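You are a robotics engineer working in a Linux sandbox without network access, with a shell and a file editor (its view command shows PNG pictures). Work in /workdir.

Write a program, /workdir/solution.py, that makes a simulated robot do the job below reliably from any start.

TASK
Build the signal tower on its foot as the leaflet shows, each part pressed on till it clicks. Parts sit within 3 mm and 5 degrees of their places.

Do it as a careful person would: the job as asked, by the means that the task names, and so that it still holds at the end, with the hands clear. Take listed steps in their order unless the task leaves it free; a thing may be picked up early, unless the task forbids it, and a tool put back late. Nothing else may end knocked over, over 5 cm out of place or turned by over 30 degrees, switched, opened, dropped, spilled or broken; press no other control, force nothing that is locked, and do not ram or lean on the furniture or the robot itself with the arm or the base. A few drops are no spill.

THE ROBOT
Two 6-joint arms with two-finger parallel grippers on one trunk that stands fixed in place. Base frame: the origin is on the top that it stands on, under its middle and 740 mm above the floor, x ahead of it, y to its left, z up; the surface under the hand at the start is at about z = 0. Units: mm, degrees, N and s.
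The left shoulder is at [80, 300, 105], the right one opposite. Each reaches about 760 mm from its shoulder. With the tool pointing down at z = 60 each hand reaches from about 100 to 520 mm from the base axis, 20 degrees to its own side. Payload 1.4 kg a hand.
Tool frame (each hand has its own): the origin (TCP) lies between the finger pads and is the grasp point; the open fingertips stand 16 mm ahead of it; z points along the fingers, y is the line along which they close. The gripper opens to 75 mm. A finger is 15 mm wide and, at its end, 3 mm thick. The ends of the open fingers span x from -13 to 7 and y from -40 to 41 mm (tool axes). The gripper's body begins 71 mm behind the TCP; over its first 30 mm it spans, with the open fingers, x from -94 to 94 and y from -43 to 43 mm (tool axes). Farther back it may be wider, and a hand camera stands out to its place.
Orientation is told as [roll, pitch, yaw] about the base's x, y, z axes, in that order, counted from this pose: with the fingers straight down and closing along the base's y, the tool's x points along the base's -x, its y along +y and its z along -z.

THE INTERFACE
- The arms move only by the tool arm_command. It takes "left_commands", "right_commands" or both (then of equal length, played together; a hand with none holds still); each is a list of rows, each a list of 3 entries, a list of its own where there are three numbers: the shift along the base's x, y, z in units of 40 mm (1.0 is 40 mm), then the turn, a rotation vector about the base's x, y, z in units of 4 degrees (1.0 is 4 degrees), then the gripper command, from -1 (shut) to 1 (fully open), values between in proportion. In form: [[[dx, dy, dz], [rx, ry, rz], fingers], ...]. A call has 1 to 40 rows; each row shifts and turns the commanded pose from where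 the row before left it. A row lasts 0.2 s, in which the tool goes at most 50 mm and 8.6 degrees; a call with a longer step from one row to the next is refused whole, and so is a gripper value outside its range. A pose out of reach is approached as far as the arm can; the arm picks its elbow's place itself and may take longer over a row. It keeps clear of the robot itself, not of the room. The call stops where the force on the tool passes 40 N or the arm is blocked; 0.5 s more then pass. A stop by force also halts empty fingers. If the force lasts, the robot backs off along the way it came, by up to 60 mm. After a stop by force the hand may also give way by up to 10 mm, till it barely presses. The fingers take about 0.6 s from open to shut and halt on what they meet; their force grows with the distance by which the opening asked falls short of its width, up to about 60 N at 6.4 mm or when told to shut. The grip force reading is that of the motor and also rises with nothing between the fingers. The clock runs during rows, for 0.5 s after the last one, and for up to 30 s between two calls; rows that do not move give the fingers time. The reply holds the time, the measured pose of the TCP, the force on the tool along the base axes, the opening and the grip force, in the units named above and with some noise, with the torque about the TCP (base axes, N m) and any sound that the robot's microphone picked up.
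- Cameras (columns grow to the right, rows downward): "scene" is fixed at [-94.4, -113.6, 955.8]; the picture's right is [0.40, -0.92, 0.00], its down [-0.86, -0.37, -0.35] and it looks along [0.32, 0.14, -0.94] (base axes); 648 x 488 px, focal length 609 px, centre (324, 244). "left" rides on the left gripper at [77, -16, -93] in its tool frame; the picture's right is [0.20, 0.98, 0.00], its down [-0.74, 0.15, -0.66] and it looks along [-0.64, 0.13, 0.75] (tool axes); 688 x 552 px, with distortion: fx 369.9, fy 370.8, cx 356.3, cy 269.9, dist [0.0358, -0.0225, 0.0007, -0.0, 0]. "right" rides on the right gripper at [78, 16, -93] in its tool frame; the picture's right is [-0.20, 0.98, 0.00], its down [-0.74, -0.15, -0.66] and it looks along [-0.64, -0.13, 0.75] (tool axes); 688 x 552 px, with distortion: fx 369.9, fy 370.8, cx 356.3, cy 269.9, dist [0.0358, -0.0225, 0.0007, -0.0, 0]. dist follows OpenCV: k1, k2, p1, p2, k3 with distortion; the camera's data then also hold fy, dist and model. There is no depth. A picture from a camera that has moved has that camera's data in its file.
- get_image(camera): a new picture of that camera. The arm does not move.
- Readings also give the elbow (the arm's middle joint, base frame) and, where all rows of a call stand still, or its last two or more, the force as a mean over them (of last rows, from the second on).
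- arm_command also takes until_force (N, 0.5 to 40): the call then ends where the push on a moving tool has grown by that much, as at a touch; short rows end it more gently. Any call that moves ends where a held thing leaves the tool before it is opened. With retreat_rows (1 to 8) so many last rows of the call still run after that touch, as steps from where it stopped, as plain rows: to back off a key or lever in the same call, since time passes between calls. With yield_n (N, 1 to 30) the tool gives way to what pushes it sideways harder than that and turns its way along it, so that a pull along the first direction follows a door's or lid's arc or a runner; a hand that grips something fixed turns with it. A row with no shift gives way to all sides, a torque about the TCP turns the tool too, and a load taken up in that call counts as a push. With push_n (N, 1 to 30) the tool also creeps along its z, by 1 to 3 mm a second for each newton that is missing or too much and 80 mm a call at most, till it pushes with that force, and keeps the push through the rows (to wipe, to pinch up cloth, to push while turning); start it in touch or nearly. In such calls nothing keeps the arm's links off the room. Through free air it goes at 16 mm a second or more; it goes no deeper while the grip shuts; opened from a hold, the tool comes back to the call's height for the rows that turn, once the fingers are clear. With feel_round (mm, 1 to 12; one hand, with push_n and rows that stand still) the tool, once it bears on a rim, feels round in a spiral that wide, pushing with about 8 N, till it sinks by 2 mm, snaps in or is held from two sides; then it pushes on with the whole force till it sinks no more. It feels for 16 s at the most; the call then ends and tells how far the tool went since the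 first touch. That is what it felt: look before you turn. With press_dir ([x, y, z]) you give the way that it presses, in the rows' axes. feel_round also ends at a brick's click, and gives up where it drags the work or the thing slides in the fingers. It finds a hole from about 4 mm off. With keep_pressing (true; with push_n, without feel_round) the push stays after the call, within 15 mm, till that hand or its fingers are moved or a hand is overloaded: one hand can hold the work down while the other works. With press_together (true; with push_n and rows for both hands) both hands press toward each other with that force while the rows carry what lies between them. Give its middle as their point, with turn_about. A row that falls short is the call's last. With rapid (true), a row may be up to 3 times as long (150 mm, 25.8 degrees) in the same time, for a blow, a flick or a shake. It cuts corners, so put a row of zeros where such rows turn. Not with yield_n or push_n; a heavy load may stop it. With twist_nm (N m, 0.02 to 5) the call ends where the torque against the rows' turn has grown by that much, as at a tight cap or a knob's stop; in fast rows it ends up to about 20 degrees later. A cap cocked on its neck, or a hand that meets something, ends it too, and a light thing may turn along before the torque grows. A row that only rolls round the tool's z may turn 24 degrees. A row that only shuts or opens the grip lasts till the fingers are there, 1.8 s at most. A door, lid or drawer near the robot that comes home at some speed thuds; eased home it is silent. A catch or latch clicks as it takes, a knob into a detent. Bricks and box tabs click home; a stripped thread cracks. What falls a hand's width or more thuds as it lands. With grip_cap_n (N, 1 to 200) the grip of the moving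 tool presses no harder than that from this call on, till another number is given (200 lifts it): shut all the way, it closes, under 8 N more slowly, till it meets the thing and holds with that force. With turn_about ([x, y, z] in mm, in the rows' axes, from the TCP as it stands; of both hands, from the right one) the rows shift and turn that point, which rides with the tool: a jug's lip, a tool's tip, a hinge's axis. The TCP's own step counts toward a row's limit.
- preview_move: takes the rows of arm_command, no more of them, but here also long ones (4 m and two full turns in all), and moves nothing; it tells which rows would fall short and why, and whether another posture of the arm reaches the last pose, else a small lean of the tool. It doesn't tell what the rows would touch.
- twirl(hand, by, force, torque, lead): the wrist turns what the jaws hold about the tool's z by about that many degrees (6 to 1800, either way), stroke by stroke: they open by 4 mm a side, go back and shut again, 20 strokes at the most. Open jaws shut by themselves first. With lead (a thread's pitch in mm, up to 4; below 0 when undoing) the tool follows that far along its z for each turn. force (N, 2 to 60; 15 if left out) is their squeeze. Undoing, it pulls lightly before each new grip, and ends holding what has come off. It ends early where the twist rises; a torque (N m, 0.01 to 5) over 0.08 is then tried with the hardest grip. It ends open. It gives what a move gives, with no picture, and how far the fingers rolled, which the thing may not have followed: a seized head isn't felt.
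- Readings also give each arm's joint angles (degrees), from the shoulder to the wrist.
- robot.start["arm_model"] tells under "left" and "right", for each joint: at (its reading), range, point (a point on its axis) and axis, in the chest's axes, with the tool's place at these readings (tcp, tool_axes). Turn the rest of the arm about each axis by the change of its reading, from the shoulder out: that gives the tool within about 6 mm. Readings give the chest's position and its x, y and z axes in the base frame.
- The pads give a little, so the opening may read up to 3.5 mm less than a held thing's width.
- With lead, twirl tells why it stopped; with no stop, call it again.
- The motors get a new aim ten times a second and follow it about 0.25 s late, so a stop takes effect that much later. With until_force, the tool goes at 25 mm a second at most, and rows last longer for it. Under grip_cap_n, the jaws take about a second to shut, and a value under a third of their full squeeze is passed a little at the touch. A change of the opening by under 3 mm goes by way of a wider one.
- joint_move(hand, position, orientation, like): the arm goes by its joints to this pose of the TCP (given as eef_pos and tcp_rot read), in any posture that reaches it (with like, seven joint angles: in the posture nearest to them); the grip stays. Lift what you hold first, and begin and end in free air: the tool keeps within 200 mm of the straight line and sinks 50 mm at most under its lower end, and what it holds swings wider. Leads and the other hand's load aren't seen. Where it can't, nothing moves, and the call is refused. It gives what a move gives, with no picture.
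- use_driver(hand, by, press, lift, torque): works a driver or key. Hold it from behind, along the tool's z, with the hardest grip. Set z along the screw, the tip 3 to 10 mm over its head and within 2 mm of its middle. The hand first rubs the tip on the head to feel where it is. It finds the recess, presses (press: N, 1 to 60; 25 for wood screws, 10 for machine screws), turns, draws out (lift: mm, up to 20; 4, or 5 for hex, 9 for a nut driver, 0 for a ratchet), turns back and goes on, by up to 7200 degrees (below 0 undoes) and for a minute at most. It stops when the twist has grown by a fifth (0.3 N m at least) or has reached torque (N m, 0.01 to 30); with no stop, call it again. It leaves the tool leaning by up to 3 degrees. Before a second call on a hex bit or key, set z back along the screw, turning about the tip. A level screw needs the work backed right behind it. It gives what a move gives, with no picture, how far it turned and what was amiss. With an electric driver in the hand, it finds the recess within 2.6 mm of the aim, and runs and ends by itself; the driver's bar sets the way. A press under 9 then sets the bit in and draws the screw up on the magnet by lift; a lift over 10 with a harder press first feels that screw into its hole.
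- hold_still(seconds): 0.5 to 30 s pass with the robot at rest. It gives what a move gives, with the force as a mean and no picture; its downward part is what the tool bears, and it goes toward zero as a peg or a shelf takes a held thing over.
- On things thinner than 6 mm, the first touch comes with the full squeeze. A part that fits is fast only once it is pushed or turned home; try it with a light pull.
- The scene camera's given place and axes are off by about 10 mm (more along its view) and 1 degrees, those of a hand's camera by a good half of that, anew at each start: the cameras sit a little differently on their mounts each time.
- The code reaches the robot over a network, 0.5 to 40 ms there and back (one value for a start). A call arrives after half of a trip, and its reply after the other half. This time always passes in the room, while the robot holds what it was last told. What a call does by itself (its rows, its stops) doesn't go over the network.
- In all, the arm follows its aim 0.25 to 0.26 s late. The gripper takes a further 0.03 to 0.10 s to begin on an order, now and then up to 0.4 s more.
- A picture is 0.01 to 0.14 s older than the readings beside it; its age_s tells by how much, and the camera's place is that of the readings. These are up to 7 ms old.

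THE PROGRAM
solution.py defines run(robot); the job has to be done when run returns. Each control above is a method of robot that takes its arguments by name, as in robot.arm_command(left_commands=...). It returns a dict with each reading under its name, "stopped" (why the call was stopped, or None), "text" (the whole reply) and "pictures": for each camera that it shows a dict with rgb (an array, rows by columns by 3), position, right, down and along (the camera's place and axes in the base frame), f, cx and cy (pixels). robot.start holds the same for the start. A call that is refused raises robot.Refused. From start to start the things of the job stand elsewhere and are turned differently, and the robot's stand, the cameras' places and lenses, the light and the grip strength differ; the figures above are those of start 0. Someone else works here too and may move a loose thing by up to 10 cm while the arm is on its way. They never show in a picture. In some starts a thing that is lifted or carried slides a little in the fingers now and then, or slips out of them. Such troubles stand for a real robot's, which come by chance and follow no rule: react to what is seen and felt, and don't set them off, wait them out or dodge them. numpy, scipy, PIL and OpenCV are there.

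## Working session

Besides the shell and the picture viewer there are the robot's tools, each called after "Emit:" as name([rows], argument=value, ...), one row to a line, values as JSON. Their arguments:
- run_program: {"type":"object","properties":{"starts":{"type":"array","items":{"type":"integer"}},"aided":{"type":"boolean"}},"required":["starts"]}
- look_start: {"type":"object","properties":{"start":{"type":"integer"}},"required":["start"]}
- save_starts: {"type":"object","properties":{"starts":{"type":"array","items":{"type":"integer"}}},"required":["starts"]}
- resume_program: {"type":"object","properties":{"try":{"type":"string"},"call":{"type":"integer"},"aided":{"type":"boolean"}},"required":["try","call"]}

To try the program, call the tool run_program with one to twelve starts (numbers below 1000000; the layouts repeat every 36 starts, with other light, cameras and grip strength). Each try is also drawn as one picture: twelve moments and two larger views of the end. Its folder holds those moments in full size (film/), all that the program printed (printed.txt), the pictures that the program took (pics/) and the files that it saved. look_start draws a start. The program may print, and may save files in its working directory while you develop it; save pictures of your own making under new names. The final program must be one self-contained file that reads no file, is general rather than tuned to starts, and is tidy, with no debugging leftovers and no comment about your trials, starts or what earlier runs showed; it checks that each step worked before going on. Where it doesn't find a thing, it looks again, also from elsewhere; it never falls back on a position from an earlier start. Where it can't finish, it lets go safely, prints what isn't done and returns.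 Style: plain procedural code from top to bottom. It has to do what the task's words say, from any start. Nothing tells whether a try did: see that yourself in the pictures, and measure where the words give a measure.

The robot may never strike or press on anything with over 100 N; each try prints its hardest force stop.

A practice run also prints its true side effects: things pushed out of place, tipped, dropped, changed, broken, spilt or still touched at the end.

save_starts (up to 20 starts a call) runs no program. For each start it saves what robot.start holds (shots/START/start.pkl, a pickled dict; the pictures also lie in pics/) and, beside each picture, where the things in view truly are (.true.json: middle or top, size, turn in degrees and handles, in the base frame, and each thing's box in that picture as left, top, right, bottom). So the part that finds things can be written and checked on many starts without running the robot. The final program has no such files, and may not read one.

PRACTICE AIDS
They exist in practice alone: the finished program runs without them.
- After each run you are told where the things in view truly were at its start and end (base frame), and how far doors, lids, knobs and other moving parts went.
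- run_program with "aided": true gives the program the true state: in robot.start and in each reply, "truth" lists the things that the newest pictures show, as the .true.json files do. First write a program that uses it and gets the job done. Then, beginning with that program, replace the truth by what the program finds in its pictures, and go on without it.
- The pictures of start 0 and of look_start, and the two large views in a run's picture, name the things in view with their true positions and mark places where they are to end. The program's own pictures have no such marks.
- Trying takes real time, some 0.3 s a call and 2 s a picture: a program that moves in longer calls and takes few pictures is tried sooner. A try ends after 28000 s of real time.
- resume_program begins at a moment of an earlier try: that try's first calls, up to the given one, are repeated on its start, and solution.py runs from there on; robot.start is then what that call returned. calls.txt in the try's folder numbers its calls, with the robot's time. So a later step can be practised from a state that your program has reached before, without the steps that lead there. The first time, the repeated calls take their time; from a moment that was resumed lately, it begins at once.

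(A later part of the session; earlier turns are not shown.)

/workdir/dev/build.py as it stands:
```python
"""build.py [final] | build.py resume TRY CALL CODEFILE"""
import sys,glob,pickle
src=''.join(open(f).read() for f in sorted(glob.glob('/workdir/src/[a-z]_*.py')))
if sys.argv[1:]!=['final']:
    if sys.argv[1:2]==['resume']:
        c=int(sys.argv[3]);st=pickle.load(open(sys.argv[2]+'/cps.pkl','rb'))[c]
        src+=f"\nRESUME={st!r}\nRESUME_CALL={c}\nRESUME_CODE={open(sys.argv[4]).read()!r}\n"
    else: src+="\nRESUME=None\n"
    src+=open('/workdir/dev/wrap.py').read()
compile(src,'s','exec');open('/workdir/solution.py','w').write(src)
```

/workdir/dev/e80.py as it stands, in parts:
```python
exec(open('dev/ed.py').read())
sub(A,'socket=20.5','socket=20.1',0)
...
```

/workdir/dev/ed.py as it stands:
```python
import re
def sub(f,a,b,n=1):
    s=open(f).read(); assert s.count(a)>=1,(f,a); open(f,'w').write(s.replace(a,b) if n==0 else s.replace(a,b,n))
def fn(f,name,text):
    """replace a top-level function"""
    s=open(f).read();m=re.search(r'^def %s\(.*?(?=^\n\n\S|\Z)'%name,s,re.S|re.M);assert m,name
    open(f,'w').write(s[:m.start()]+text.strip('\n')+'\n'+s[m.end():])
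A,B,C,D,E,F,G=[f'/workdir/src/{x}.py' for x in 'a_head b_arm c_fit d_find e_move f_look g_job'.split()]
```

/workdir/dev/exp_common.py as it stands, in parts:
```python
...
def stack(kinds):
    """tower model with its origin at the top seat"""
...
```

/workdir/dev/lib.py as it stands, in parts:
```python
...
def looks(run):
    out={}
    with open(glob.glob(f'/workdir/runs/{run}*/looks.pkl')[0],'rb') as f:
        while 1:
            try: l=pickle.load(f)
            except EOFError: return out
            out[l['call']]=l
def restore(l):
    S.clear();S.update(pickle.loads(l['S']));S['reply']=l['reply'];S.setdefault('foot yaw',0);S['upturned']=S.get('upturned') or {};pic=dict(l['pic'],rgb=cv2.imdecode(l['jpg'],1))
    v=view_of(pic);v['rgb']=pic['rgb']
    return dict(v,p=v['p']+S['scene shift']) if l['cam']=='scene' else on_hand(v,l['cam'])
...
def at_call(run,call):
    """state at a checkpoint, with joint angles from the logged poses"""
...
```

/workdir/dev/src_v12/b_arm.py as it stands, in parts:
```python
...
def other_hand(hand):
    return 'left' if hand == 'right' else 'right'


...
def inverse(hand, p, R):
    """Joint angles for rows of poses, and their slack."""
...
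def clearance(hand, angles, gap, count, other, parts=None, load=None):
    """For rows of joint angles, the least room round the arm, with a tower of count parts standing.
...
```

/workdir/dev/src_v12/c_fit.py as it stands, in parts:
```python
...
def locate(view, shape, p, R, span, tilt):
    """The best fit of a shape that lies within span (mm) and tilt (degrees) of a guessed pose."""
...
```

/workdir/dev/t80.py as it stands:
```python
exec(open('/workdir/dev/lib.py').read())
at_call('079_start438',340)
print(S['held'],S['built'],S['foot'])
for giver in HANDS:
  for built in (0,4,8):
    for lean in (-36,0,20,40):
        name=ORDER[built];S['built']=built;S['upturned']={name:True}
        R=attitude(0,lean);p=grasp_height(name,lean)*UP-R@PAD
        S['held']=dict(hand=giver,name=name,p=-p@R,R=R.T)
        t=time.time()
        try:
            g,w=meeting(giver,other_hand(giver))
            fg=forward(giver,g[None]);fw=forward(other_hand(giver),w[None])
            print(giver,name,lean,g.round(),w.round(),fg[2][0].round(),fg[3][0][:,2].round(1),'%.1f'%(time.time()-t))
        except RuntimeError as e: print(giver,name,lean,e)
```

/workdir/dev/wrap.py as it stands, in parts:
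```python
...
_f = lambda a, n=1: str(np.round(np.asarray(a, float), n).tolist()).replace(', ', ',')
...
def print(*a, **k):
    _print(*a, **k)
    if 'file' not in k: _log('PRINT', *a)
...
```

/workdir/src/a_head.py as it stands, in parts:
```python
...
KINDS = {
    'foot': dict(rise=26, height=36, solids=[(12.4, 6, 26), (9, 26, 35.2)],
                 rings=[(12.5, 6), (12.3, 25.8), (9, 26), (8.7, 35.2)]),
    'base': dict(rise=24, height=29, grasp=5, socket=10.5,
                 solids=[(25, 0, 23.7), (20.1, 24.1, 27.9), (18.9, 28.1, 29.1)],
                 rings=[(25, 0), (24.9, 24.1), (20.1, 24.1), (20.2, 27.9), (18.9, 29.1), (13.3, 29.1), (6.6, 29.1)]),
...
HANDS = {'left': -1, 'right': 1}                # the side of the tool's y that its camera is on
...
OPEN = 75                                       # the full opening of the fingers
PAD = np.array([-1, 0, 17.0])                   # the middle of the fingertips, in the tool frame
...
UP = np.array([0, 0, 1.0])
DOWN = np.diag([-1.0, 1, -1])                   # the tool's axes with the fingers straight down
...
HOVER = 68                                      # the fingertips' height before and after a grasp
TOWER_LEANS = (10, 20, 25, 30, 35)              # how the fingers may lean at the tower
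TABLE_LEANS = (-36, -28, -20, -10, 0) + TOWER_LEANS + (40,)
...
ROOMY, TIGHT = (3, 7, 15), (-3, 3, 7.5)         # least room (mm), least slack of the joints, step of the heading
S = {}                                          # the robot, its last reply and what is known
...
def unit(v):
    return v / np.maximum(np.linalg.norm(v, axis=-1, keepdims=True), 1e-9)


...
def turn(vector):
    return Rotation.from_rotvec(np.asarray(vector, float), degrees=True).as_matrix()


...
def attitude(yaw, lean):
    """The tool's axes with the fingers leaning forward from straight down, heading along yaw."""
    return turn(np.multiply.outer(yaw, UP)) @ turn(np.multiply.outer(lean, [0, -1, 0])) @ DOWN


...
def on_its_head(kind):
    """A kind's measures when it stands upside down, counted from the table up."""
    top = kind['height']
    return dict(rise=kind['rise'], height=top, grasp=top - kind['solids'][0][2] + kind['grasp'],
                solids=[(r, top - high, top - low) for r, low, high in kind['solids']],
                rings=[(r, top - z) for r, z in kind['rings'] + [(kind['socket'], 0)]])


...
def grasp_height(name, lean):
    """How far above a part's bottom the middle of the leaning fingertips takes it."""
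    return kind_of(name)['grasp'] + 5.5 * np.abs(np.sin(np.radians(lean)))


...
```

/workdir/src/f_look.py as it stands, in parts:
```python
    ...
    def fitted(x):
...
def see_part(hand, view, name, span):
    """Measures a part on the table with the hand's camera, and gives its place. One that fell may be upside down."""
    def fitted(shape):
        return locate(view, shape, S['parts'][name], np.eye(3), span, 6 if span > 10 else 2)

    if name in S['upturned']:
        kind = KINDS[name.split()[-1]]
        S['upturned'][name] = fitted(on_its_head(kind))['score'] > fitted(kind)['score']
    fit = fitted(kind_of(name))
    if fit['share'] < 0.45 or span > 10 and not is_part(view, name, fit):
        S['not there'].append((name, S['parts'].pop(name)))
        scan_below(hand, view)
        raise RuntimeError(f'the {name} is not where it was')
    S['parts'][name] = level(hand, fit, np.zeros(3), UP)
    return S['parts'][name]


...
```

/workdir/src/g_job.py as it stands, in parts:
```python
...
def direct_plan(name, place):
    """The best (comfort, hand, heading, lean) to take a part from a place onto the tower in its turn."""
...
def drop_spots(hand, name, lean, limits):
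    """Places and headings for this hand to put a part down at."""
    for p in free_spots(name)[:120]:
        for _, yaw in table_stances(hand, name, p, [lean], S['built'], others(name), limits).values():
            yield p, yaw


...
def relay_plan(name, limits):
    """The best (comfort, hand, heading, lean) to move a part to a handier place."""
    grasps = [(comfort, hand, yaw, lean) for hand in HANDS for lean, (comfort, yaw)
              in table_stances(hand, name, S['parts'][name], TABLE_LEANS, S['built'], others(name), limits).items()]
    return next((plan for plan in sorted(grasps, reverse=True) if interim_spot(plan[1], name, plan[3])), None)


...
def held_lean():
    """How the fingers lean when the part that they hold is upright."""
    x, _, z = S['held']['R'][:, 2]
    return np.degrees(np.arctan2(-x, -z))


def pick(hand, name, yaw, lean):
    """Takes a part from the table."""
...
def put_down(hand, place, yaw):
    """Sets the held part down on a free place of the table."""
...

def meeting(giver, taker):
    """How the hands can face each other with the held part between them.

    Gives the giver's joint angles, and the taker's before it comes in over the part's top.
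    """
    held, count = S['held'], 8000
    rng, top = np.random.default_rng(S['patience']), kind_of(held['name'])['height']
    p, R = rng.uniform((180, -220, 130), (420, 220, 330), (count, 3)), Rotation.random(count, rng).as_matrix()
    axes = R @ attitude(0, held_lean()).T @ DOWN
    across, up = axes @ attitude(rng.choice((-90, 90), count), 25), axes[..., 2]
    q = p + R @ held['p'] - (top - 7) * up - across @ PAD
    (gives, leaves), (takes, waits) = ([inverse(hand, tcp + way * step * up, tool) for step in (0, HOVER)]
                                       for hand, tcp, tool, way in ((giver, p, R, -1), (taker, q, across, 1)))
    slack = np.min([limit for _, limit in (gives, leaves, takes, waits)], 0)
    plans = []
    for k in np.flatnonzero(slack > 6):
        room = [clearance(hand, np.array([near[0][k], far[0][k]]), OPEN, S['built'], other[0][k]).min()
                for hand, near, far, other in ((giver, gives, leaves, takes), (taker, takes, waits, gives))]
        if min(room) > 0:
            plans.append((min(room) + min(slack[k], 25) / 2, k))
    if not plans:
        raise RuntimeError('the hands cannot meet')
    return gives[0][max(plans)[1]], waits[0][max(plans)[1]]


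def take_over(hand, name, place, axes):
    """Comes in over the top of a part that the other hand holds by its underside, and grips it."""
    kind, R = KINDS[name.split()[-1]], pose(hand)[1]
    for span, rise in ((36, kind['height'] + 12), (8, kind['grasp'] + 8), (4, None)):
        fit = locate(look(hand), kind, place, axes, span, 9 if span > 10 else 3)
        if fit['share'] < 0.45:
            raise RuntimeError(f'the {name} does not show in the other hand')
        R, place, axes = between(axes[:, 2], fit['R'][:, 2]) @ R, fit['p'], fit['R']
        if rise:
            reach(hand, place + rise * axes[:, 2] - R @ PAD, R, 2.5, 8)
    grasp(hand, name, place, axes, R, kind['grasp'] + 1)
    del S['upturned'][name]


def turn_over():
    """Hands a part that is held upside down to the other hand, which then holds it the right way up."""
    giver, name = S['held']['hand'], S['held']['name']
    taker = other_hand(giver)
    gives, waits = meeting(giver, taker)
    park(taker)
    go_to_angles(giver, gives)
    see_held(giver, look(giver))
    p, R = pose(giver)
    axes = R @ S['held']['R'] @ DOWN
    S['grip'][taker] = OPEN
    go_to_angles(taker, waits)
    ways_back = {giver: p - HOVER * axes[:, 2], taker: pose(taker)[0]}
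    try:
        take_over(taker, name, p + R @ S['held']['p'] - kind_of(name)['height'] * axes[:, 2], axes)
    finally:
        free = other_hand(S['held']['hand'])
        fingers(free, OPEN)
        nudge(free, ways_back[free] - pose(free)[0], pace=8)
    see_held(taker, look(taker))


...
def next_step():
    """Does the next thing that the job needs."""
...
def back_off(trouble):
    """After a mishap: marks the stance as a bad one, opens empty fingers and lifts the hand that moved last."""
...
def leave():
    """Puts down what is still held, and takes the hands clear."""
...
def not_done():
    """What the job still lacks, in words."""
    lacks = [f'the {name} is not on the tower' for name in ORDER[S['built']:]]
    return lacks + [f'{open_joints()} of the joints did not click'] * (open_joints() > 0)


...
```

```bash
cd /workdir && W=190 dev/lg 080 317 362 | cut -c1-190
```

```text
[317]    pic scene
[317] PICK right white cap 68.0 25
[317] TRAVEL right [229.4,118.3,68.0] 68.0 25
[317] PARK left
[318]    mv r 7 [-27.7,46.3,-180.8] > [225.4,126.7,99.9] [-3.5,-30.3,70.6] F [0.2,-1.1,1.2] g 74.9
[319]    pic right ('red lens', [280.0, -80.0, 169.0], 151.0, 0) ('grey buzz', [280.0, -80.0, 196.0], 183.0, 0)
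[319]   locate (36, 6) share 0.85 9.8 d [-18.9,2.6,-5.0] tilt [2.9,-0.1]
[319]   locate (36, 6) share 0.94 8.0 d [-18.4,2.9,0.8] tilt [2.2,-0.1]
[319]   locate (36, 6) share 0.85 9.8 d [-18.9,2.6,-5.0] tilt [2.9,-0.1]
[319]   locate (16, 6) share 0.46 6.7 d [-0.1,0.7,-12.1] tilt [3.4,3.5]
[319]   locate (16, 6) share 0.39 6.1 d [0.9,0.5,5.3] tilt [-0.1,-1.3]
[319]   locate (16, 6) share 0.41 6.4 d [-0.4,-0.8,-13.6] tilt [1.8,0.1]
[319]   locate (16, 6) share 0.51 7.1 d [-0.3,-0.4,-6.7] tilt [3.1,1.8]
[319]   see_part white cap [215.1,120.8,0.0] err [2.0,-15.3,-10.6] bend [-0.2,4.6,0.8]
[320]    mv r 2 [-15.4,1.8,0.0] > [210.8,129.5,98.5] [-1.2,-29.8,68.8] F [2.3,4.2,1.0] g 74.9
[321]    mv r 4 [-0.8,-1.0,-45.9] > [207.4,126.7,53.2] [-0.7,-29.4,68.6] F [0.0,-0.8,1.8] g 74.9
[322]    mv r 2 [1.8,1.3,-0.4] > [208.9,127.4,52.1] [-0.3,-29.3,68.7] F [-0.4,-2.2,-0.3] g 74.9
[323]    pic right ('red lens', [280.0, -80.0, 169.0], 151.0, 0) ('grey buzz', [280.0, -80.0, 196.0], 183.0, 0)
[323]   locate (6, 2) share 0.74 7.5 d [0.9,0.3,-0.2] tilt [0.4,-0.1]
[323]   locate (6, 2) share 0.60 5.1 d [3.1,3.4,2.3] tilt [0.2,0.8]
[323]   locate (6, 2) share 0.74 7.5 d [0.9,0.3,-0.2] tilt [0.4,-0.1]
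[323]   see_part white cap [216.3,121.0,0.0] err [2.0,-15.3,-10.4] bend [0.2,4.6,0.6]
[324]    mv r 1 [2.4,1.4,-11.9] > [211.1,129.3,42.2] [0.0,-29.5,68.3] F [0.1,-0.6,0.8] g 74.9
[325]    pic right ('red lens', [280.0, -80.0, 169.0], 151.0, 0) ('grey buzz', [280.0, -80.0, 196.0], 183.0, 0)
[325]   locate (6, 2) share 0.74 7.5 d [-0.0,-0.0,-0.3] tilt [0.1,-0.1]
[325]   locate (6, 2) share 0.68 5.5 d [1.9,3.2,2.4] tilt [0.3,0.8]
[325]   locate (6, 2) share 0.74 7.5 d [-0.0,-0.0,-0.3] tilt [0.1,-0.1]
[325]   see_part white cap [216.3,120.9,0.0] err [2.0,-15.3,-10.1] bend [0.3,4.7,0.5]
[325] GRASP right white cap [216.3,120.9,0.0] 9.8
[326]    mv r 1 [0.2,-0.6,-7.3] > [211.7,129.1,34.0] [-0.2,-29.7,68.6] F [0.2,2.1,0.5] g 74.9
[327]    mv r 3 [0.0,0.0,0.0] > [211.8,130.0,34.4] [0.0,-29.8,68.5] F [-1.6,-3.6,0.6] g 48.5
[328]    mv r 5 [0.0,0.0,68.0] > [212.8,130.9,99.8] [0.0,-29.8,68.6] F [0.8,0.7,-2.2] g 48.5
[329]    pic right ('red lens', [280.0, -80.0, 169.0], 151.0, 0) ('grey buzz', [280.0, -80.0, 196.0], 183.0, 0)
[329]   locate (4, 2.0) share 0.80 8.9 d [0.8,0.5,1.2] tilt [-0.1,-0.0]
[329]   held [2.1,-0.2,24.1] [-24.1,-0.1]
[329] PRINT upturned {'white cap': np.True_} held right
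[329] STEP built 8 snaps 8 pops 0
[329] TURN_OVER
[329] PARK left
[330]    mv r 22 [35.7,-144.2,224.7] > [249.6,-12.9,322.1] [110.6,-23.3,-55.6] F [0.9,2.2,0.0] g 48.5
[331]    pic right ('red lens', [280.0, -80.0, 169.0], 151.0, 0) ('grey buzz', [280.0, -80.0, 196.0], 183.0, 0)
[331]   locate (4, 2.0) share 0.77 8.3 d [-0.2,-0.0,-0.1] tilt [-0.0,0.0]
[331]   held [2.2,-0.2,23.9] [-24.1,-0.0]
[332]    mv l 16 [30.5,-326.8,152.3] > [286.0,45.8,338.1] [-45.6,46.5,30.0] F [-2.2,0.4,-2.1] g 74.9
[332] TAKE_OVER left white cap [260.1,-25.7,316.3]
[333]    pic left ('red lens', [280.0, -80.0, 169.0], 151.0, 0) ('grey buzz', [280.0, -80.0, 196.0], 183.0, 0)
[333]   locate (36, 9) share 0.74 5.2 d [12.5,23.9,-22.7] tilt [4.4,-1.7]
[334]    mv l 5 [2.9,-21.2,-28.5] > [290.0,24.6,311.2] [-46.6,48.7,24.6] F [-0.5,0.9,0.3] g 74.9
[335]    pic left ('red lens', [280.0, -80.0, 169.0], 151.0, 0) ('grey buzz', [280.0, -80.0, 196.0], 183.0, 0)
[335]   locate (8, 3) share 0.77 5.9 d [-1.8,1.2,-0.1] tilt [0.3,-0.1]
[336]    mv l 3 [-11.0,-16.4,-2.9] > [279.0,7.5,309.0] [-48.0,48.6,22.9] F [-1.6,0.9,-2.4] g 74.9
[337]    pic left ('red lens', [280.0, -80.0, 169.0], 151.0, 0) ('grey buzz', [280.0, -80.0, 196.0], 183.0, 0)
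[337]   locate (4, 3) share 0.80 5.7 d [0.1,-0.1,0.1] tilt [0.2,-0.1]
[337] GRASP left white cap [270.9,-0.7,293.6] 2.5
[338]    mv l 1 [-2.8,-5.7,-1.0] > [276.5,1.5,308.7] [-47.5,48.2,23.0] F [-1.0,0.3,-1.9] g 74.9
[339]    mv l 3 [0.0,0.0,0.0] > [276.7,1.4,308.3] [-47.6,48.3,22.8] F [4.0,0.4,2.2] g 48.5
[340]    mv r 3 [0.0,0.0,0.0] > [249.7,-13.6,322.6] [110.7,-23.0,-55.7] F [1.0,1.8,1.7] g 74.4
[341]    mv r 9 [-23.7,-62.8,-6.3] > [224.0,-77.3,321.3] [111.9,-22.6,-56.1] F [1.1,1.1,1.1] g 74.4
[342]    pic left ('red lens', [280.0, -80.0, 169.0], 151.0, 0) ('grey buzz', [280.0, -80.0, 196.0], 183.0, 0)
[342]   locate (4, 2.0) share 0.89 7.3 d [0.3,-0.2,0.0] tilt [0.1,-0.0]
[342]   held [-0.4,0.4,19.5] [-26.0,0.2]
[342] PRINT upturned {} held left
[342] STEP built 8 snaps 8 pops 0
[342] PUT_DOWN left [280.0,80.0,0.0] -45.0
[342] TRAVEL left [280.0,80.0,69.5] -45.0 27.0
[342] PARK right
[343]    mv r 19 [46.0,-222.7,-131.3] > [270.8,-301.2,189.7] [0.1,-19.7,-0.4] F [-1.1,1.0,-1.9] g 74.4
[344]    mv l 20 [-1.2,69.9,-217.5] > [274.8,70.5,91.6] [-0.3,-27.9,-44.5] F [1.6,-2.1,0.3] g 48.5
[345]    pic left ('red lens', [280.0, -80.0, 169.0], 151.0, 0) ('grey buzz', [280.0, -80.0, 196.0], 183.0, 0)
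[345]   locate (4, 2.0) share 0.65 5.1 d [0.1,0.0,-0.2] tilt [0.2,0.1]
[345]   locate (16, 12) share 0.61 5.2 d [0.1,0.0,-0.4] tilt [0.5,1.0]
[345]   held [-0.4,0.5,19.7] [-26.1,0.4]
[346]    mv l 8 [0.1,1.2,-56.1] > [272.6,73.0,36.3] [-0.2,-28.1,-44.6] F [0.1,0.8,0.5] g 48.5
[347]    mv l 2 [1.6,-0.9,-0.5] > [274.3,72.7,33.5] [-0.2,-27.9,-44.5] F [-1.7,0.3,-0.6] g 48.5
[348]    mv l 2 [0.4,-0.7,1.4] > [275.9,71.7,35.3] [-0.2,-28.2,-44.6] F [-0.8,0.9,0.2] g 48.5
[349]    mv l 2 [-1.1,0.1,-10.8] > [274.5,71.8,26.2] [-0.2,-28.1,-44.7] F [0.2,0.0,1.8] g 48.5
[350]    mv l 3 [0.0,0.0,0.0] > [274.5,71.4,25.9] [0.3,-28.1,-44.9] F [-1.0,0.9,0.6] g 49.0
[351]    mv l 3 [0.0,0.0,0.0] > [274.8,71.4,25.4] [0.2,-28.3,-44.9] F [1.7,-1.6,0.1] g 52.8
[352]    mv l 3 [0.0,0.0,0.0] > [274.7,71.7,25.5] [0.2,-28.2,-44.9] F [-0.1,0.5,-0.8] g 66.0
[353]    mv l 5 [0.0,0.0,68.0] > [276.0,69.6,91.6] [0.2,-28.2,-45.1] F [0.6,-0.2,-1.6] g 66.0
[354]    pic left ('red lens', [280.0, -80.0, 169.0], 151.0, 0) ('grey buzz', [280.0, -80.0, 196.0], 183.0, 0)
[354]   locate (16, 6) share 0.88 7.3 d [-2.0,1.9,-2.7] tilt [-0.4,0.2]
[354]   locate (16, 6) share 0.32 5.6 d [-0.8,0.6,-11.7] tilt [-0.3,0.2]
[354]   locate (16, 6) share 0.30 5.2 d [-1.6,1.2,1.2] tilt [-0.4,0.2]
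[354]   locate (16, 6) share 0.33 5.2 d [-0.9,0.6,-19.6] tilt [-0.0,0.1]
[354]   locate (16, 6) share 0.37 5.7 d [-1.7,1.2,-8.7] tilt [-0.2,0.1]
[354]   see_part white cap [277.5,82.1,0.0] err [-1.7,14.5,-3.4] bend [0.3,1.3,-0.2]
[354] PRINT upturned {} held None
[354] STEP built 8 snaps 8 pops 0
[354] SEARCH ['white cap']
[355]    pic scene
[355] PICK right white cap 60.4 25
[355] TRAVEL right [277.5,82.1,68.0] 60.4 25
[355] PARK left
[356]    mv l 13 [-18.7,302.2,98.4] > [257.7,372.5,190.5] [0.2,-20.2,20.1] F [0.4,-1.9,-1.3] g 66.0
[357]    mv r 23 [0.7,391.8,-96.6] > [270.6,92.2,92.6] [0.1,-29.4,61.4] F [-2.3,-4.2,-0.2] g 74.4
[358]    pic right ('red lens', [280.0, -80.0, 169.0], 151.0, 0) ('grey buzz', [280.0, -80.0, 196.0], 183.0, 0)
[358]   locate (36, 6) share 0.83 7.9 d [-6.2,2.1,0.4] tilt [-0.2,-0.1]
[358]   locate (16, 6) share 0.33 5.9 d [-0.3,-0.5,-12.1] tilt [-0.3,-0.3]
[358]   locate (16, 6) share 0.30 5.4 d [-0.8,-1.3,0.8] tilt [-0.3,-0.3]
[358]   locate (16, 6) share 0.33 5.5 d [-0.3,-0.6,-20.0] tilt [-0.1,0.0]
[358]   locate (16, 6) share 0.37 6.1 d [-0.7,-1.2,-9.1] tilt [-0.3,-0.3]
[358]   see_part white cap [271.0,84.0,0.0] err [2.0,-15.3,-10.5] bend [0.2,4.9,0.6]
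[359]    mv r 1 [-5.6,0.1,0.0] > [265.0,91.7,90.6] [0.0,-29.4,60.7] F [2.8,4.7,1.2] g 74.4
[360]    mv r 3 [-0.0,0.6,-38.1] > [264.9,90.6,56.2] [0.0,-30.3,60.5] F [0.0,-0.9,2.8] g 74.4
[361]    mv r 2 [0.1,1.2,-2.6] > [264.6,91.7,51.9] [-0.1,-30.2,60.6] F [-0.8,-0.7,0.7] g 74.4
[362]    pic right ('red lens', [280.0, -80.0, 169.0], 151.0, 0) ('grey buzz', [280.0, -80.0, 196.0], 183.0, 0)
[362]   locate (6, 2) share 0.84 6.6 d [-0.8,0.6,0.4] tilt [-0.1,-0.2]
[362]   see_part white cap [270.1,84.5,0.0] err [2.0,-15.3,-10.9] bend [0.2,5.2,0.6]
```

View /workdir/runs/080_start438/film.png

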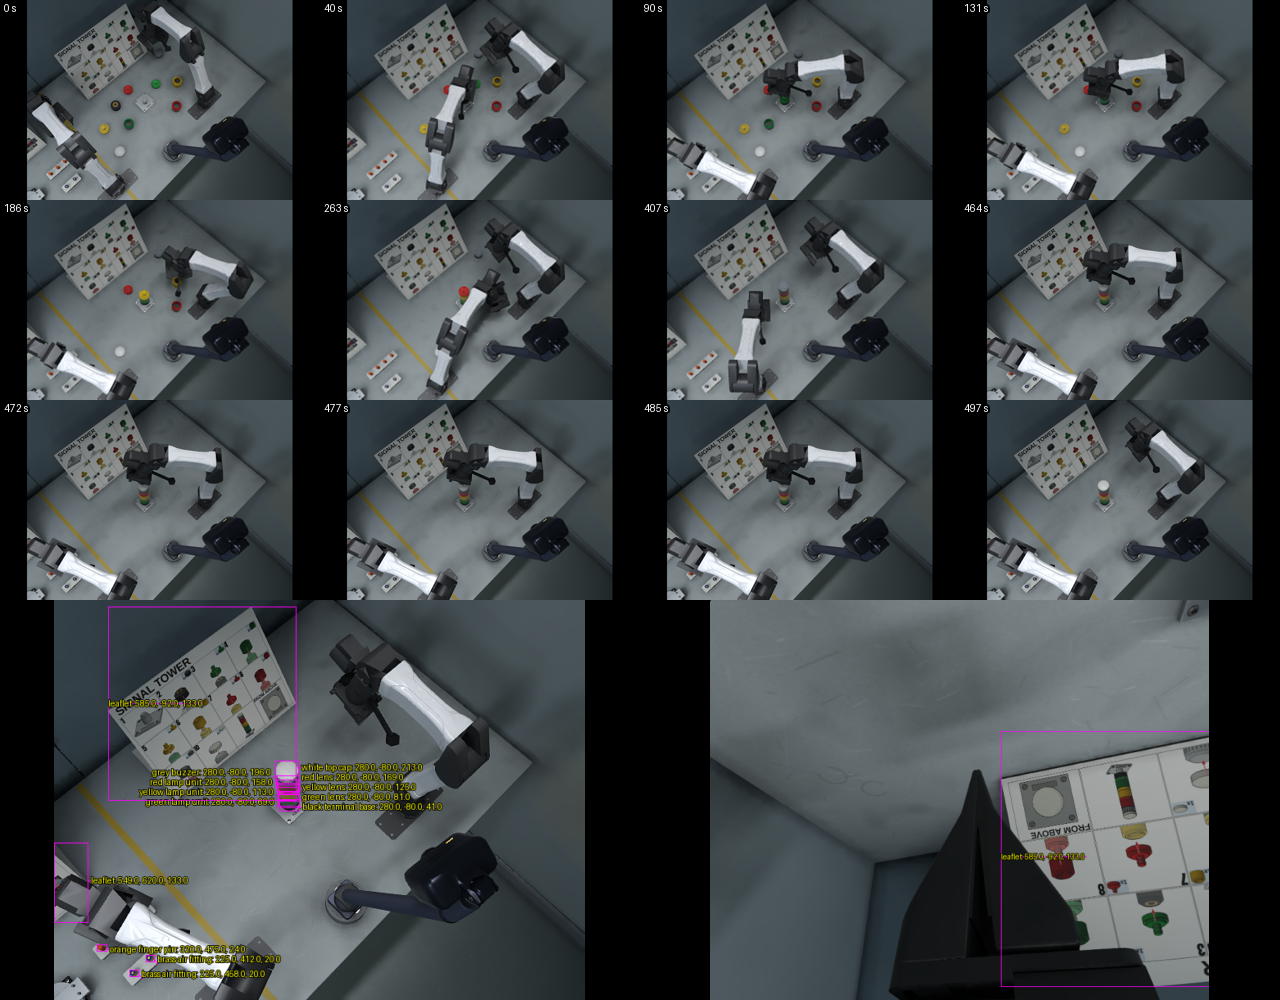

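```bash
cd /workdir && cat > dev/t81.py <<'EOF'
exec(open('/workdir/dev/lib.py').read())
import re,collections
from multiprocessing import Pool
def job(d):
    run=d.split('/')[-1];L=looks(run);out=[]
    lines=open(d+'/log.txt').read().split('\n');first={}
    for ln in lines:
        m=re.match(r'\[(\d+)\]\s+locate \((\d+), (\d+)\)',ln)
        if m: first.setdefault(int(m[1]),int(m[2]))
        m=re.match(r'\[(\d+)\]\s+see_part (\w+ \w+)',ln)
        if m:
            c=int(m[1]);name=m[2];v=restore(L[c]);span=first[c];k=KINDS[name.split()[-1]]
            if name not in S['parts'] or (run.endswith('438') and c>314): continue
            a,b=(locate(v,s,S['parts'][name],np.eye(3),span,6 if span>10 else 2) for s in (k,on_its_head(k)))
            out.append((name.split()[-1],span,b['score']/a['score'],run,c,a['share'],b['share']))
    return out
with Pool(4) as p: res=sum(p.map(job,sorted(glob.glob('/workdir/runs/07[89]_*'))[::2]),[])
g=collections.defaultdict(list)
for r in res: g[r[0],r[1]>10].append(r)
for k in sorted(g):
    x=sorted(g[k],key=lambda r:-r[2]);print(k,len(x),'median %.2f'%np.median([r[2] for r in x]),[('%.2f'%r[2],r[3][:3]+r[3][-3:],r[4]) for r in x[:4]])
EOF
nproc; time OMP_NUM_THREADS=1 python3 dev/t81.py
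```

```text
2
('base', False) 24 median 0.57 [('0.67', '079456', 55), ('0.66', '078408', 53), ('0.64', '079433', 21), ('0.64', '078416', 41)]
('base', True) 12 median 0.71 [('0.76', '078419', 39), ('0.74', '078396', 16), ('0.74', '078424', 17), ('0.73', '078416', 37)]
('buzzer', False) 26 median 0.56 [('0.65', '078411', 286), ('0.62', '079433', 290), ('0.61', '078411', 284), ('0.60', '078416', 20)]
('buzzer', True) 14 median 0.69 [('0.74', '079440', 256), ('0.74', '078416', 33), ('0.73', '078408', 298), ('0.71', '078419', 274)]
('cap', False) 30 median 0.76 [('0.97', '078408', 332), ('0.93', '079433', 325), ('0.92', '079442', 325), ('0.91', '079433', 327)]
('cap', True) 18 median 0.95 [('1.02', '079456', 393), ('1.02', '079442', 323), ('1.02', '079435', 344), ('0.99', '078419', 306)]
('lamp', False) 78 median 0.26 [('0.45', '078419', 150), ('0.40', '078424', 183), ('0.40', '078424', 54), ('0.38', '079433', 58)]
('lamp', True) 44 median 0.65 [('0.93', '079435', 16), ('0.85', '079456', 190), ('0.82', '079435', 35), ('0.78', '078419', 17)]
('lens', False) 72 median 0.58 [('0.75', '079442', 177), ('0.68', '079438', 227), ('0.68', '078411', 179), ('0.68', '079438', 225)]
('lens', True) 37 median 0.65 [('0.80', '079442', 175), ('0.75', '078408', 190), ('0.73', '079456', 124), ('0.73', '078424', 213)]
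real	1m19.502s
user	2m27.040s
sys	0m5.888s
```

```bash
cd /workdir && cat > dev/e81.py <<'EOF'
exec(open('dev/ed.py').read())
sub(G,"for step in (0, HOVER)]","for step in (0, STAND_OFF)]")
sub(G,"p - HOVER * axes[:, 2], taker","p - STAND_OFF * axes[:, 2], taker")
sub(G,"((36, kind['height'] + 12), (8,","((56, kind['height'] + 15), (10,")
sub(A,"TOWER_LEANS = (10","STAND_OFF = 85                                  # how far apart the hands are before and after a hand-over\nTOWER_LEANS = (10")
EOF
python3 dev/e81.py; cat > dev/r51.py <<'EOF'
def steps(n):
    for _ in range(n):
        if not not_done() or S['patience']<=0: break
        try: next_step()
        except RuntimeError as t:
            back_off(t)
        print('  built',S['built'],'upturned',S['upturned'],'held',S['held'] and (S['held']['hand'],S['held']['name']))
def flip(name):
    global on_its_head
    k=name.split()[-1];orig=KINDS[k];head=on_its_head
    _,hand,yaw,lean=direct_plan(name,S['parts'][name]) or relay_plan(name,ROOMY)
    pick(hand,name,yaw,lean)
    KINDS[k]=head(orig);on_its_head=lambda kind:orig;S['upturned'][name]=True
    try:
        turn_over()
        hand=S['held']['hand'];put_down(hand,*next(drop_spots(hand,name,held_lean(),ROOMY)))
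        print('flipped',name,_f(S['parts'][name]))
    finally:
        KINDS[k]=orig;on_its_head=head
    S['upturned'][name]=None;del S['parts'][name]
for n in FLIP: flip(n)
steps(STEPS)
leave()
EOF
grep -n "STEP" runs/079_start433/log.txt | head -3;grep -n "STEP" runs/078_start400/log.txt | head -30
```

```text
1:[0] STEP built 0 snaps 0 pops 0
32:[13] STEP built 0 snaps 0 pops 0
63:[25] STEP built 0 snaps 0 pops 0
1:[0] STEP built 0 snaps 0 pops 0
32:[13] STEP built 0 snaps 0 pops 0
64:[26] STEP built 0 snaps 0 pops 0
85:[35] STEP built 0 snaps 0 pops 0
115:[46] STEP built 0 snaps 0 pops 0
146:[57] STEP built 1 snaps 0 pops 0
162:[67] STEP built 1 snaps 1 pops 0
177:[72] STEP built 1 snaps 1 pops 0
208:[84] STEP built 1 snaps 1 pops 0
239:[95] STEP built 2 snaps 1 pops 0
254:[104] STEP built 2 snaps 2 pops 0
285:[116] STEP built 2 snaps 2 pops 0
316:[127] STEP built 3 snaps 2 pops 0
331:[136] STEP built 3 snaps 3 pops 0
362:[148] STEP built 3 snaps 3 pops 0
387:[157] STEP built 4 snaps 3 pops 0
403:[167] STEP built 4 snaps 4 pops 0
434:[179] STEP built 4 snaps 4 pops 0
465:[190] STEP built 5 snaps 4 pops 0
480:[199] STEP built 5 snaps 5 pops 0
511:[211] STEP built 5 snaps 5 pops 0
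537:[221] STEP built 6 snaps 5 pops 0
552:[230] STEP built 6 snaps 6 pops 0
583:[242] STEP built 6 snaps 6 pops 0
621:[256] STEP built 7 snaps 6 pops 0
639:[268] STEP built 7 snaps 7 pops 0
665:[276] STEP built 7 snaps 7 pops 0
695:[287] STEP built 7 snaps 7 pops 0
730:[302] STEP built 8 snaps 7 pops 0
747:[313] STEP built 8 snaps 8 pops 0
```

```bash
cd /workdir && python3 - <<'EOF'
exec(open('dev/ed.py').read())
sub(F,"['score'] > fitted(kind)['score']","['score'] > 1.1 * fitted(kind)['score']")
EOF
(echo "FLIP=['black base','green lens','grey buzzer'];STEPS=22"; cat dev/r51.py) > dev/r51a.py; python3 dev/build.py resume runs/079_start433 13 dev/r51a.py
```

```text
(no output)
```

Emit:
resume_program(try="079_start433", call=13, aided=true)

```text
start 433: the program crashed; ended at 35 s after 11 calls; force stops 0; side effects: st cup is still touched; picture: runs/081_start433/film.png
truly, at the start (base frame, mm): black terminal base middle [217.0, 301.0, 15.0], turned 153.0 degrees; green lamp unit middle [173.0, -179.0, 19.0], turned 8.0 degrees; green lens middle [344.0, 182.0, 19.0], turned -38.0 degrees; yellow lamp unit middle [169.0, 36.0, 19.0], turned -56.0 degrees; yellow lens middle [392.0, -154.0, 19.0], turned -39.0 degrees; red lamp unit middle [307.0, -113.0, 19.0], turned 62.0 degrees; red lens middle [274.0, 72.0, 19.0], turned 35.0 degrees; grey buzzer middle [437.0, -256.0, 14.0], turned -50.0 degrees; white top cap middle [85.0, 126.0, 9.0], turned -93.0 degrees; orange finger pin middle [320.0, 405.0, 24.0], turned -90.0 degrees; orange finger pin middle [320.0, 445.0, 24.0], turned -90.0 degrees; leaflet middle [554.0, 26.0, 133.0], turned -88.0 degrees; leaflet middle [549.0, 670.0, 133.0], turned -90.0 degrees
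truly, at the end (base frame, mm): black terminal base middle [218.0, 301.0, 82.0], turned 153.0 degrees; green lamp unit middle [173.0, -179.0, 19.0], turned 8.0 degrees; green lens middle [344.0, 182.0, 19.0], turned -38.0 degrees; yellow lamp unit middle [169.0, 36.0, 19.0], turned -56.0 degrees; yellow lens middle [392.0, -154.0, 19.0], turned -39.0 degrees; red lamp unit middle [307.0, -113.0, 19.0], turned 62.0 degrees; red lens middle [274.0, 72.0, 19.0], turned 35.0 degrees; grey buzzer middle [437.0, -256.0, 14.0], turned -50.0 degrees; white top cap middle [85.0, 126.0, 9.0], turned -93.0 degrees; orange finger pin middle [320.0, 405.0, 24.0], turned -90.0 degrees; brass air fitting middle [225.0, 462.0, 20.0], turned -90.0 degrees; orange finger pin middle [320.0, 445.0, 24.0], turned -90.0 degrees; brass air fitting middle [225.0, 508.0, 20.0], turned -90.0 degrees; orange finger pin middle [320.0, 485.0, 24.0], turned -90.0 degrees; orange finger pin middle [320.0, 525.0, 24.0], turned -90.0 degrees; leaflet middle [554.0, 26.0, 133.0], turned -88.0 degrees
END built 0 snaps 0 pops 0 calls 24 pics 4 real 29 cpu 6
Traceback (most recent call last):
  File "solution.py", line 1626, in run
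    exec(RESUME_CODE, globals())
    ~~~~^^^^^^^^^^^^^^^^^^^^^^^^
  File "<string>", line 22, in <module>
  File "<string>", line 16, in flip
  File "solution.py", line 1592, in w
    out = fn(*a, **k)
  File "solution.py", line 1417, in turn_over
    gives, waits = meeting(giver, taker)
                   ~~~~~~~^^^^^^^^^^^^^^
  File "solution.py", line 1395, in meeting
    raise RuntimeError('the hands cannot meet')
RuntimeError: the hands cannot meet
```

```bash
cd /workdir && cat > dev/t82.py <<'EOF'
exec(open('/workdir/dev/lib.py').read())
at_call('079_start433',13);S['built']=8
for giver in ['left']:
  taker=other_hand(giver)
  for lean in (-36,-20,0,20,40):
        name='green lens';S['upturned']={name:True}
        R=attitude(0,lean);p=grasp_height(name,lean)*UP-R@PAD
        held=S['held']=dict(hand=giver,name=name,p=-p@R,R=R.T)
        count=40000;rng=np.random.default_rng(0);top=37
        place=rng.uniform((140,-250,100),(480,250,460),(count,3))
        up=unit(rng.normal((0,HANDS[giver]*-1.0,0),0.55,(count,3)));x=unit(np.cross(up,rng.normal(size=(count,3))))
        axes=np.stack([x,np.cross(up,x),up],2)
        R=axes@DOWN@attitude(0,lean);p=place+top*up-R@held['p']
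        az=rng.choice((-90,90),count);across=axes@attitude(az,25);q=place+7*up-across@PAD
        (gives,leaves),(takes,waits)=([inverse(hand,tcp+step*up,tool) for step in (0,way)] for hand,tcp,tool,way in ((giver,p,R,-50),(taker,q,across,85)))
        slack=np.min([l for _,l in (gives,leaves,takes,waits)],0)
        ok=[];rooms=[]
        for k in np.flatnonzero(slack>6):
            room=[clearance(hand,np.array([near[0][k],far[0][k]]),OPEN,S['built'],other[0][k]).min() for hand,near,far,other in ((giver,gives,leaves,takes),(taker,takes,waits,gives))]
            rooms.append(min(room))
            if min(room)>0: ok.append(k)
        print(lean,(slack>6).sum(),len(ok),'rooms',np.percentile(rooms,[10,50,90,100]).round(1),'slack',slack[ok].max().round() if ok else 0)
        if ok: print('   ',*[np.percentile(a[ok],[10,50,90],axis=0).T.round(1).tolist() for a in (place,up)],(az[ok]>0).mean())
EOF
python3 dev/t82.py
```

```text
-36 1 1 rooms [14.8 14.8 14.8 14.8] slack 8.0
    [[362.6, 362.6, 362.6], [-97.1, -97.1, -97.1], [458.9, 458.9, 458.9]] [[-0.6, -0.6, -0.6], [-0.8, -0.8, -0.8], [0.2, 0.2, 0.2]] 1.0Traceback (most recent call last):
  File "/workdir/dev/t82.py", line 22, in <module>
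    print(lean,(slack>6).sum(),len(ok),'rooms',np.percentile(rooms,[10,50,90,100]).round(1),'slack',slack[ok].max().round() if ok else 0)
                                               ~~~~~~~~~~~~~^^^^^^^^^^^^^^^^^^^^^^
    return _quantile_unchecked(
        a, q, axis, out, overwrite_input, method, keepdims, weights)
    return _ureduce(a,
                    func=_quantile_ureduce_func,
    ...<5 lines>...
                    overwrite_input=overwrite_input,
                    method=method)
    r = func(a, **kwargs)
    result = _quantile(arr,
                       quantiles=q,
    ...<2 lines>...
                       out=out,
                       weights=wgt)
    slices_having_nans = np.isnan(arr[-1, ...])
                                  ~~~^^^^^^^^^
IndexError: index -1 is out of bounds for axis 0 with size 0
```

```bash
cd /workdir && sed -i 's/HANDS\[giver\]\*-1.0/HANDS[giver]*1.0/' dev/t82.py && python3 dev/t82.py
```

```text
-36 425 288 rooms [-32.7  14.8  14.8  14.9] slack 37.0
    [[162.4, 265.3, 425.1], [-72.1, 48.5, 161.0], [252.8, 354.9, 433.3]] [[-0.4, -0.0, 0.3], [-1.0, -0.9, -0.8], [-0.1, 0.2, 0.5]] 0.9965277777777778
-20 210 169 rooms [-22.9  18.7  18.7  18.8] slack 34.0
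    [[154.4, 236.5, 391.6], [-66.0, 26.3, 122.4], [255.5, 363.9, 436.5]] [[-0.3, 0.0, 0.3], [-1.0, -0.9, -0.8], [-0.1, 0.2, 0.5]] 0.9940828402366864
0 90 82 rooms [ 0.4 23.  23.  23. ] slack 25.0
    [[154.1, 217.4, 349.5], [-63.7, 12.3, 64.4], [272.1, 387.4, 452.5]] [[-0.2, 0.1, 0.3], [-1.0, -1.0, -0.9], [-0.1, 0.1, 0.3]] 0.9878048780487805
20 83 72 rooms [-10.8  23.   23.   23. ] slack 23.0
    [[156.3, 227.0, 378.7], [-39.2, 28.8, 89.2], [320.7, 401.4, 454.8]] [[-0.3, 0.0, 0.2], [-1.0, -1.0, -0.9], [-0.1, 0.0, 0.2]] 0.5
40 168 110 rooms [-38.1  23.   23.   23. ] slack 30.0
    [[169.7, 297.1, 425.7], [-46.4, 60.3, 202.7], [304.9, 378.0, 448.1]] [[-0.5, -0.2, 0.2], [-1.0, -1.0, -0.9], [-0.1, 0.0, 0.2]] 0.12727272727272726
```

```bash
cd /workdir && cat > dev/e82.py <<'EOF'
exec(open('dev/ed.py').read())
fn(G,'meeting','''
def meeting(giver, taker):
    """Joint angles at which the hands face each other, with the held part between them and the taker still off it."""
    held, kind, count = S['held'], KINDS[S['held']['name'].split()[-1]], 12000
    rng = np.random.default_rng(S['patience'])
    place = rng.uniform((160, -150, 220), (420, 150, 420), (count, 3))
    axes = (turn(rng.normal(0, 17, (count, 3))) @ turn([-90 * HANDS[giver], 0, 0])
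            @ turn(np.outer(rng.uniform(0, 360, count), UP)))
    up, R, across = axes[..., 2], axes @ DOWN @ attitude(0, held_lean()), axes @ attitude(90, 25)
    across[::2] = axes[::2] @ attitude(-90, 25)
    gives, leaves = (inverse(giver, place + z * up - R @ held['p'], R) for z in kind['height'] - np.array([0, 50]))
    takes, waits = (inverse(taker, place + z * up - across @ PAD, across) for z in (0, STAND_OFF))
    slack, plans = np.min([gives[1], leaves[1], takes[1], waits[1]], 0), []
    for k in np.flatnonzero(slack > 6):
        room = min(clearance(hand, np.array([near[0][k], far[0][k]]), OPEN, S['built'], other[0][k]).min()
                   for hand, near, far, other in ((giver, gives, leaves, takes), (taker, takes, waits, gives)))
        plans += [(min(room, 15) + min(slack[k], 20) - place[k, 2] / 20, k)] * int(room > 5)
    if not plans:
        raise RuntimeError('the hands cannot meet')
    return gives[0][max(plans)[1]], waits[0][max(plans)[1]]
''')
sub(G,"p - STAND_OFF * axes[:, 2], taker","p - 50 * axes[:, 2], taker")
sub(A,"STAND_OFF = 85                                  # how far apart the hands are before and after a hand-over","STAND_OFF = 90                                  # how far from a part in the other hand the fingertips wait")
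EOF
python3 dev/e82.py; python3 dev/t80.py
```

```text
{'hand': 'right', 'name': 'white cap', 'p': array([ 0.60506404, -0.24318627, 19.47205823]), 'R': array([[-0.34038981, -0.84076715, -0.4210052 ],
       [-0.92631659,  0.37673065, -0.0034062 ],
       [ 0.16146938,  0.38882466, -0.90705183]])} 8 [280.09558009 -75.60903463   0.        ]
left black base -36 [ 16. -21. 126.   7.  47. -51.] [ 27.  11. 116. -44.  43.  58.] [390. 131. 232.] [ 0.5 -0.8 -0.3] 5.4
left black base 0 [ 50. -18. 149. -54.  49.   3.] [  9. -67. 150.  16.  41.  75.] [208. -38. 234.] [-0.  -1.   0.1] 4.7
left black base 20 [ 42. -47. 142. -23.  55.   5.] [ 30. -37. 141. -24.  47.  94.] [208.  51. 340.] [ 0.2 -0.9  0.2] 5.0
left black base 40 [ 11.  -8. 111.  36.  42.  98.] [ 33.  -4. 143. -64.  65.  64.] [365. 100. 250.] [ 0.3 -0.8 -0.5] 4.6
left yellow lens -36 [ 17. -21. 126.   7.  48. -51.] [ 27.  11. 116. -44.  43.  58.] [391. 126. 233.] [ 0.5 -0.8 -0.3] 5.1
left yellow lens 0 [ 51. -17. 148. -54.  50.   3.] [  9. -67. 150.  16.  41.  75.] [207. -43. 234.] [-0.  -1.   0.1] 4.7
left yellow lens 20 [ 43. -46. 142. -24.  56.   4.] [ 30. -37. 141. -24.  47.  94.] [210.  46. 339.] [ 0.2 -0.9  0.2] 5.0
left yellow lens 40 [ 12.  -8. 111.  35.  42.  99.] [ 33.  -4. 143. -64.  65.  64.] [364.  95. 251.] [ 0.3 -0.8 -0.5] 4.4
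left white cap -36 [ 51. -20. 117.  23.  54.  -2.] [ 13. -50. 139.  29.  37.  75.] [196.  -8. 232.] [-0.  -0.9 -0.4] 5.3
left white cap 0 [ 49. -19. 150. -54.  48.   4.] [  9. -67. 150.  16.  41.  75.] [208. -29. 232.] [-0.  -1.   0.1] 4.9
left white cap 20 [ 39. -49. 143. -22.  53.   5.] [ 30. -37. 141. -24.  47.  94.] [206.  60. 341.] [ 0.2 -0.9  0.2] 4.8
left white cap 40 [ 23. -13.  96.  39.  49.  90.] [ 34. -29. 149. -62.  70.  48.] [318.  52. 356.] [ 0.3 -0.9 -0.4] 4.8
right black base -36 [ 44. -47. 130.  29.  56.  -6.] [ 43. -36. 139.   5.  58.  82.] [174. -82. 237.] [ 0.1  0.9 -0.4] 4.9
right black base 0 [ 55. -41. 146. -26.  58. -19.] [ 21. -55. 153. -17.  40.  74.] [191.  -5. 284.] [0.1 1.  0.1] 4.5
right black base 20 [ 44. -49. 151. -19.  60.  95.] [ 48. -60. 156. -29.  59.  10.] [170. -42. 301.] [0.2 1.  0.1] 4.1
right black base 40 [ 24.  -5. 103.  48.  48. 102.] [ 31. -27. 159. -51.  69.  70.] [324. -42. 241.] [ 0.1  0.8 -0.6] 4.8
right yellow lens -36 [ 45. -47. 130.  28.  57.  -5.] [ 43. -36. 139.   5.  58.  82.] [175. -77. 238.] [ 0.1  0.9 -0.4] 5.3
right yellow lens 0 [ 46. -43. 150. -32.  52.  20.] [ 37. -52. 139.  16.  61.  90.] [182. -27. 279.] [0.1 1.  0.1] 4.7
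right yellow lens 20 [ 46. -48. 150. -20.  62.  94.] [ 48. -60. 156. -29.  59.  10.] [170. -37. 301.] [0.2 1.  0.1] 4.5
right yellow lens 40 [ 37.   5. 100.  -7.  51.  95.] [  1. -39. 154. -58.  42.  39.] [354.  77. 323.] [ 0.2  1.  -0.1] 4.7
right white cap -36 [ 42. -49. 131.  31.  53.  -7.] [ 43. -36. 139.   5.  58.  82.] [172. -91. 235.] [ 0.1  0.9 -0.4] 5.4
right white cap 0 [ 53. -43. 147. -25.  57. -19.] [ 21. -55. 153. -17.  40.  74.] [190. -14. 283.] [0.1 1.  0.1] 4.7
right white cap 20 [ 41. -50. 151. -19.  57.  95.] [ 48. -60. 156. -29.  59.  10.] [172. -51. 299.] [0.2 1.  0.1] 4.6
right white cap 40 [ 29.  13.  90.  37.  43. 101.] [ 12. -31. 159. -46.  57.  64.] [375.  27. 230.] [-0.   0.9 -0.5] 4.6
```

```bash
cd /workdir && python3 dev/build.py resume runs/079_start433 13 dev/r51a.py
```

```text
(no output)
```

Emit:
resume_program(try="079_start433", call=13, aided=true)

```text
start 433: the program crashed; ended at 115 s after 59 calls; force stops 0; side effects: st green lens is still touched; picture: runs/082_start433/film.png
truly, at the start (base frame, mm): black terminal base middle [217.0, 301.0, 15.0], turned 153.0 degrees; green lamp unit middle [173.0, -179.0, 19.0], turned 8.0 degrees; green lens middle [344.0, 182.0, 19.0], turned -38.0 degrees; yellow lamp unit middle [169.0, 36.0, 19.0], turned -56.0 degrees; yellow lens middle [392.0, -154.0, 19.0], turned -39.0 degrees; red lamp unit middle [307.0, -113.0, 19.0], turned 62.0 degrees; red lens middle [274.0, 72.0, 19.0], turned 35.0 degrees; grey buzzer middle [437.0, -256.0, 14.0], turned -50.0 degrees; white top cap middle [85.0, 126.0, 9.0], turned -93.0 degrees; orange finger pin middle [320.0, 405.0, 24.0], turned -90.0 degrees; orange finger pin middle [320.0, 445.0, 24.0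], turned -90.0 degrees; leaflet middle [554.0, 26.0, 133.0], turned -88.0 degrees; leaflet middle [549.0, 670.0, 133.0], turned -90.0 degrees
truly, at the end (base frame, mm): green lamp unit middle [173.0, -179.0, 19.0], turned 8.0 degrees; green lens middle [194.0, -21.0, 340.0], turned 32.0 degrees; yellow lamp unit middle [169.0, 36.0, 19.0], turned -56.0 degrees; yellow lens middle [392.0, -154.0, 19.0], turned -39.0 degrees; red lamp unit middle [307.0, -113.0, 19.0], turned 62.0 degrees; red lens middle [274.0, 72.0, 19.0], turned 35.0 degrees; grey buzzer middle [437.0, -256.0, 14.0], turned -50.0 degrees; white top cap middle [85.0, 126.0, 9.0], turned -93.0 degrees; leaflet middle [554.0, 26.0, 133.0], turned -88.0 degrees
flipped black base [281.1,-241.2,0.0]
END built 0 snaps 0 pops 0 calls 72 pics 19 real 229 cpu 19
Traceback (most recent call last):
  File "solution.py", line 1622, in run
    exec(RESUME_CODE, globals())
    ~~~~^^^^^^^^^^^^^^^^^^^^^^^^
  File "<string>", line 22, in <module>
  File "<string>", line 16, in flip
  File "solution.py", line 1588, in w
    out = fn(*a, **k)
  File "solution.py", line 1423, in turn_over
    take_over(taker, name, p + R @ S['held']['p'] - kind_of(name)['height'] * axes[:, 2], axes)
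    ~~~~~~~~~^^^^^^^^^^^^^^^^^^^^^^^^^^^^^^^^^^^^^^^^^^^^^^^^^^^^^^^^^^^^^^^^^^^^^^^^^^^^^^^^^^
  File "solution.py", line 1588, in w
    out = fn(*a, **k)
  File "solution.py", line 1401, in take_over
    raise RuntimeError(f'the {name} does not show in the other hand')
RuntimeError: the green lens does not show in the other hand
```

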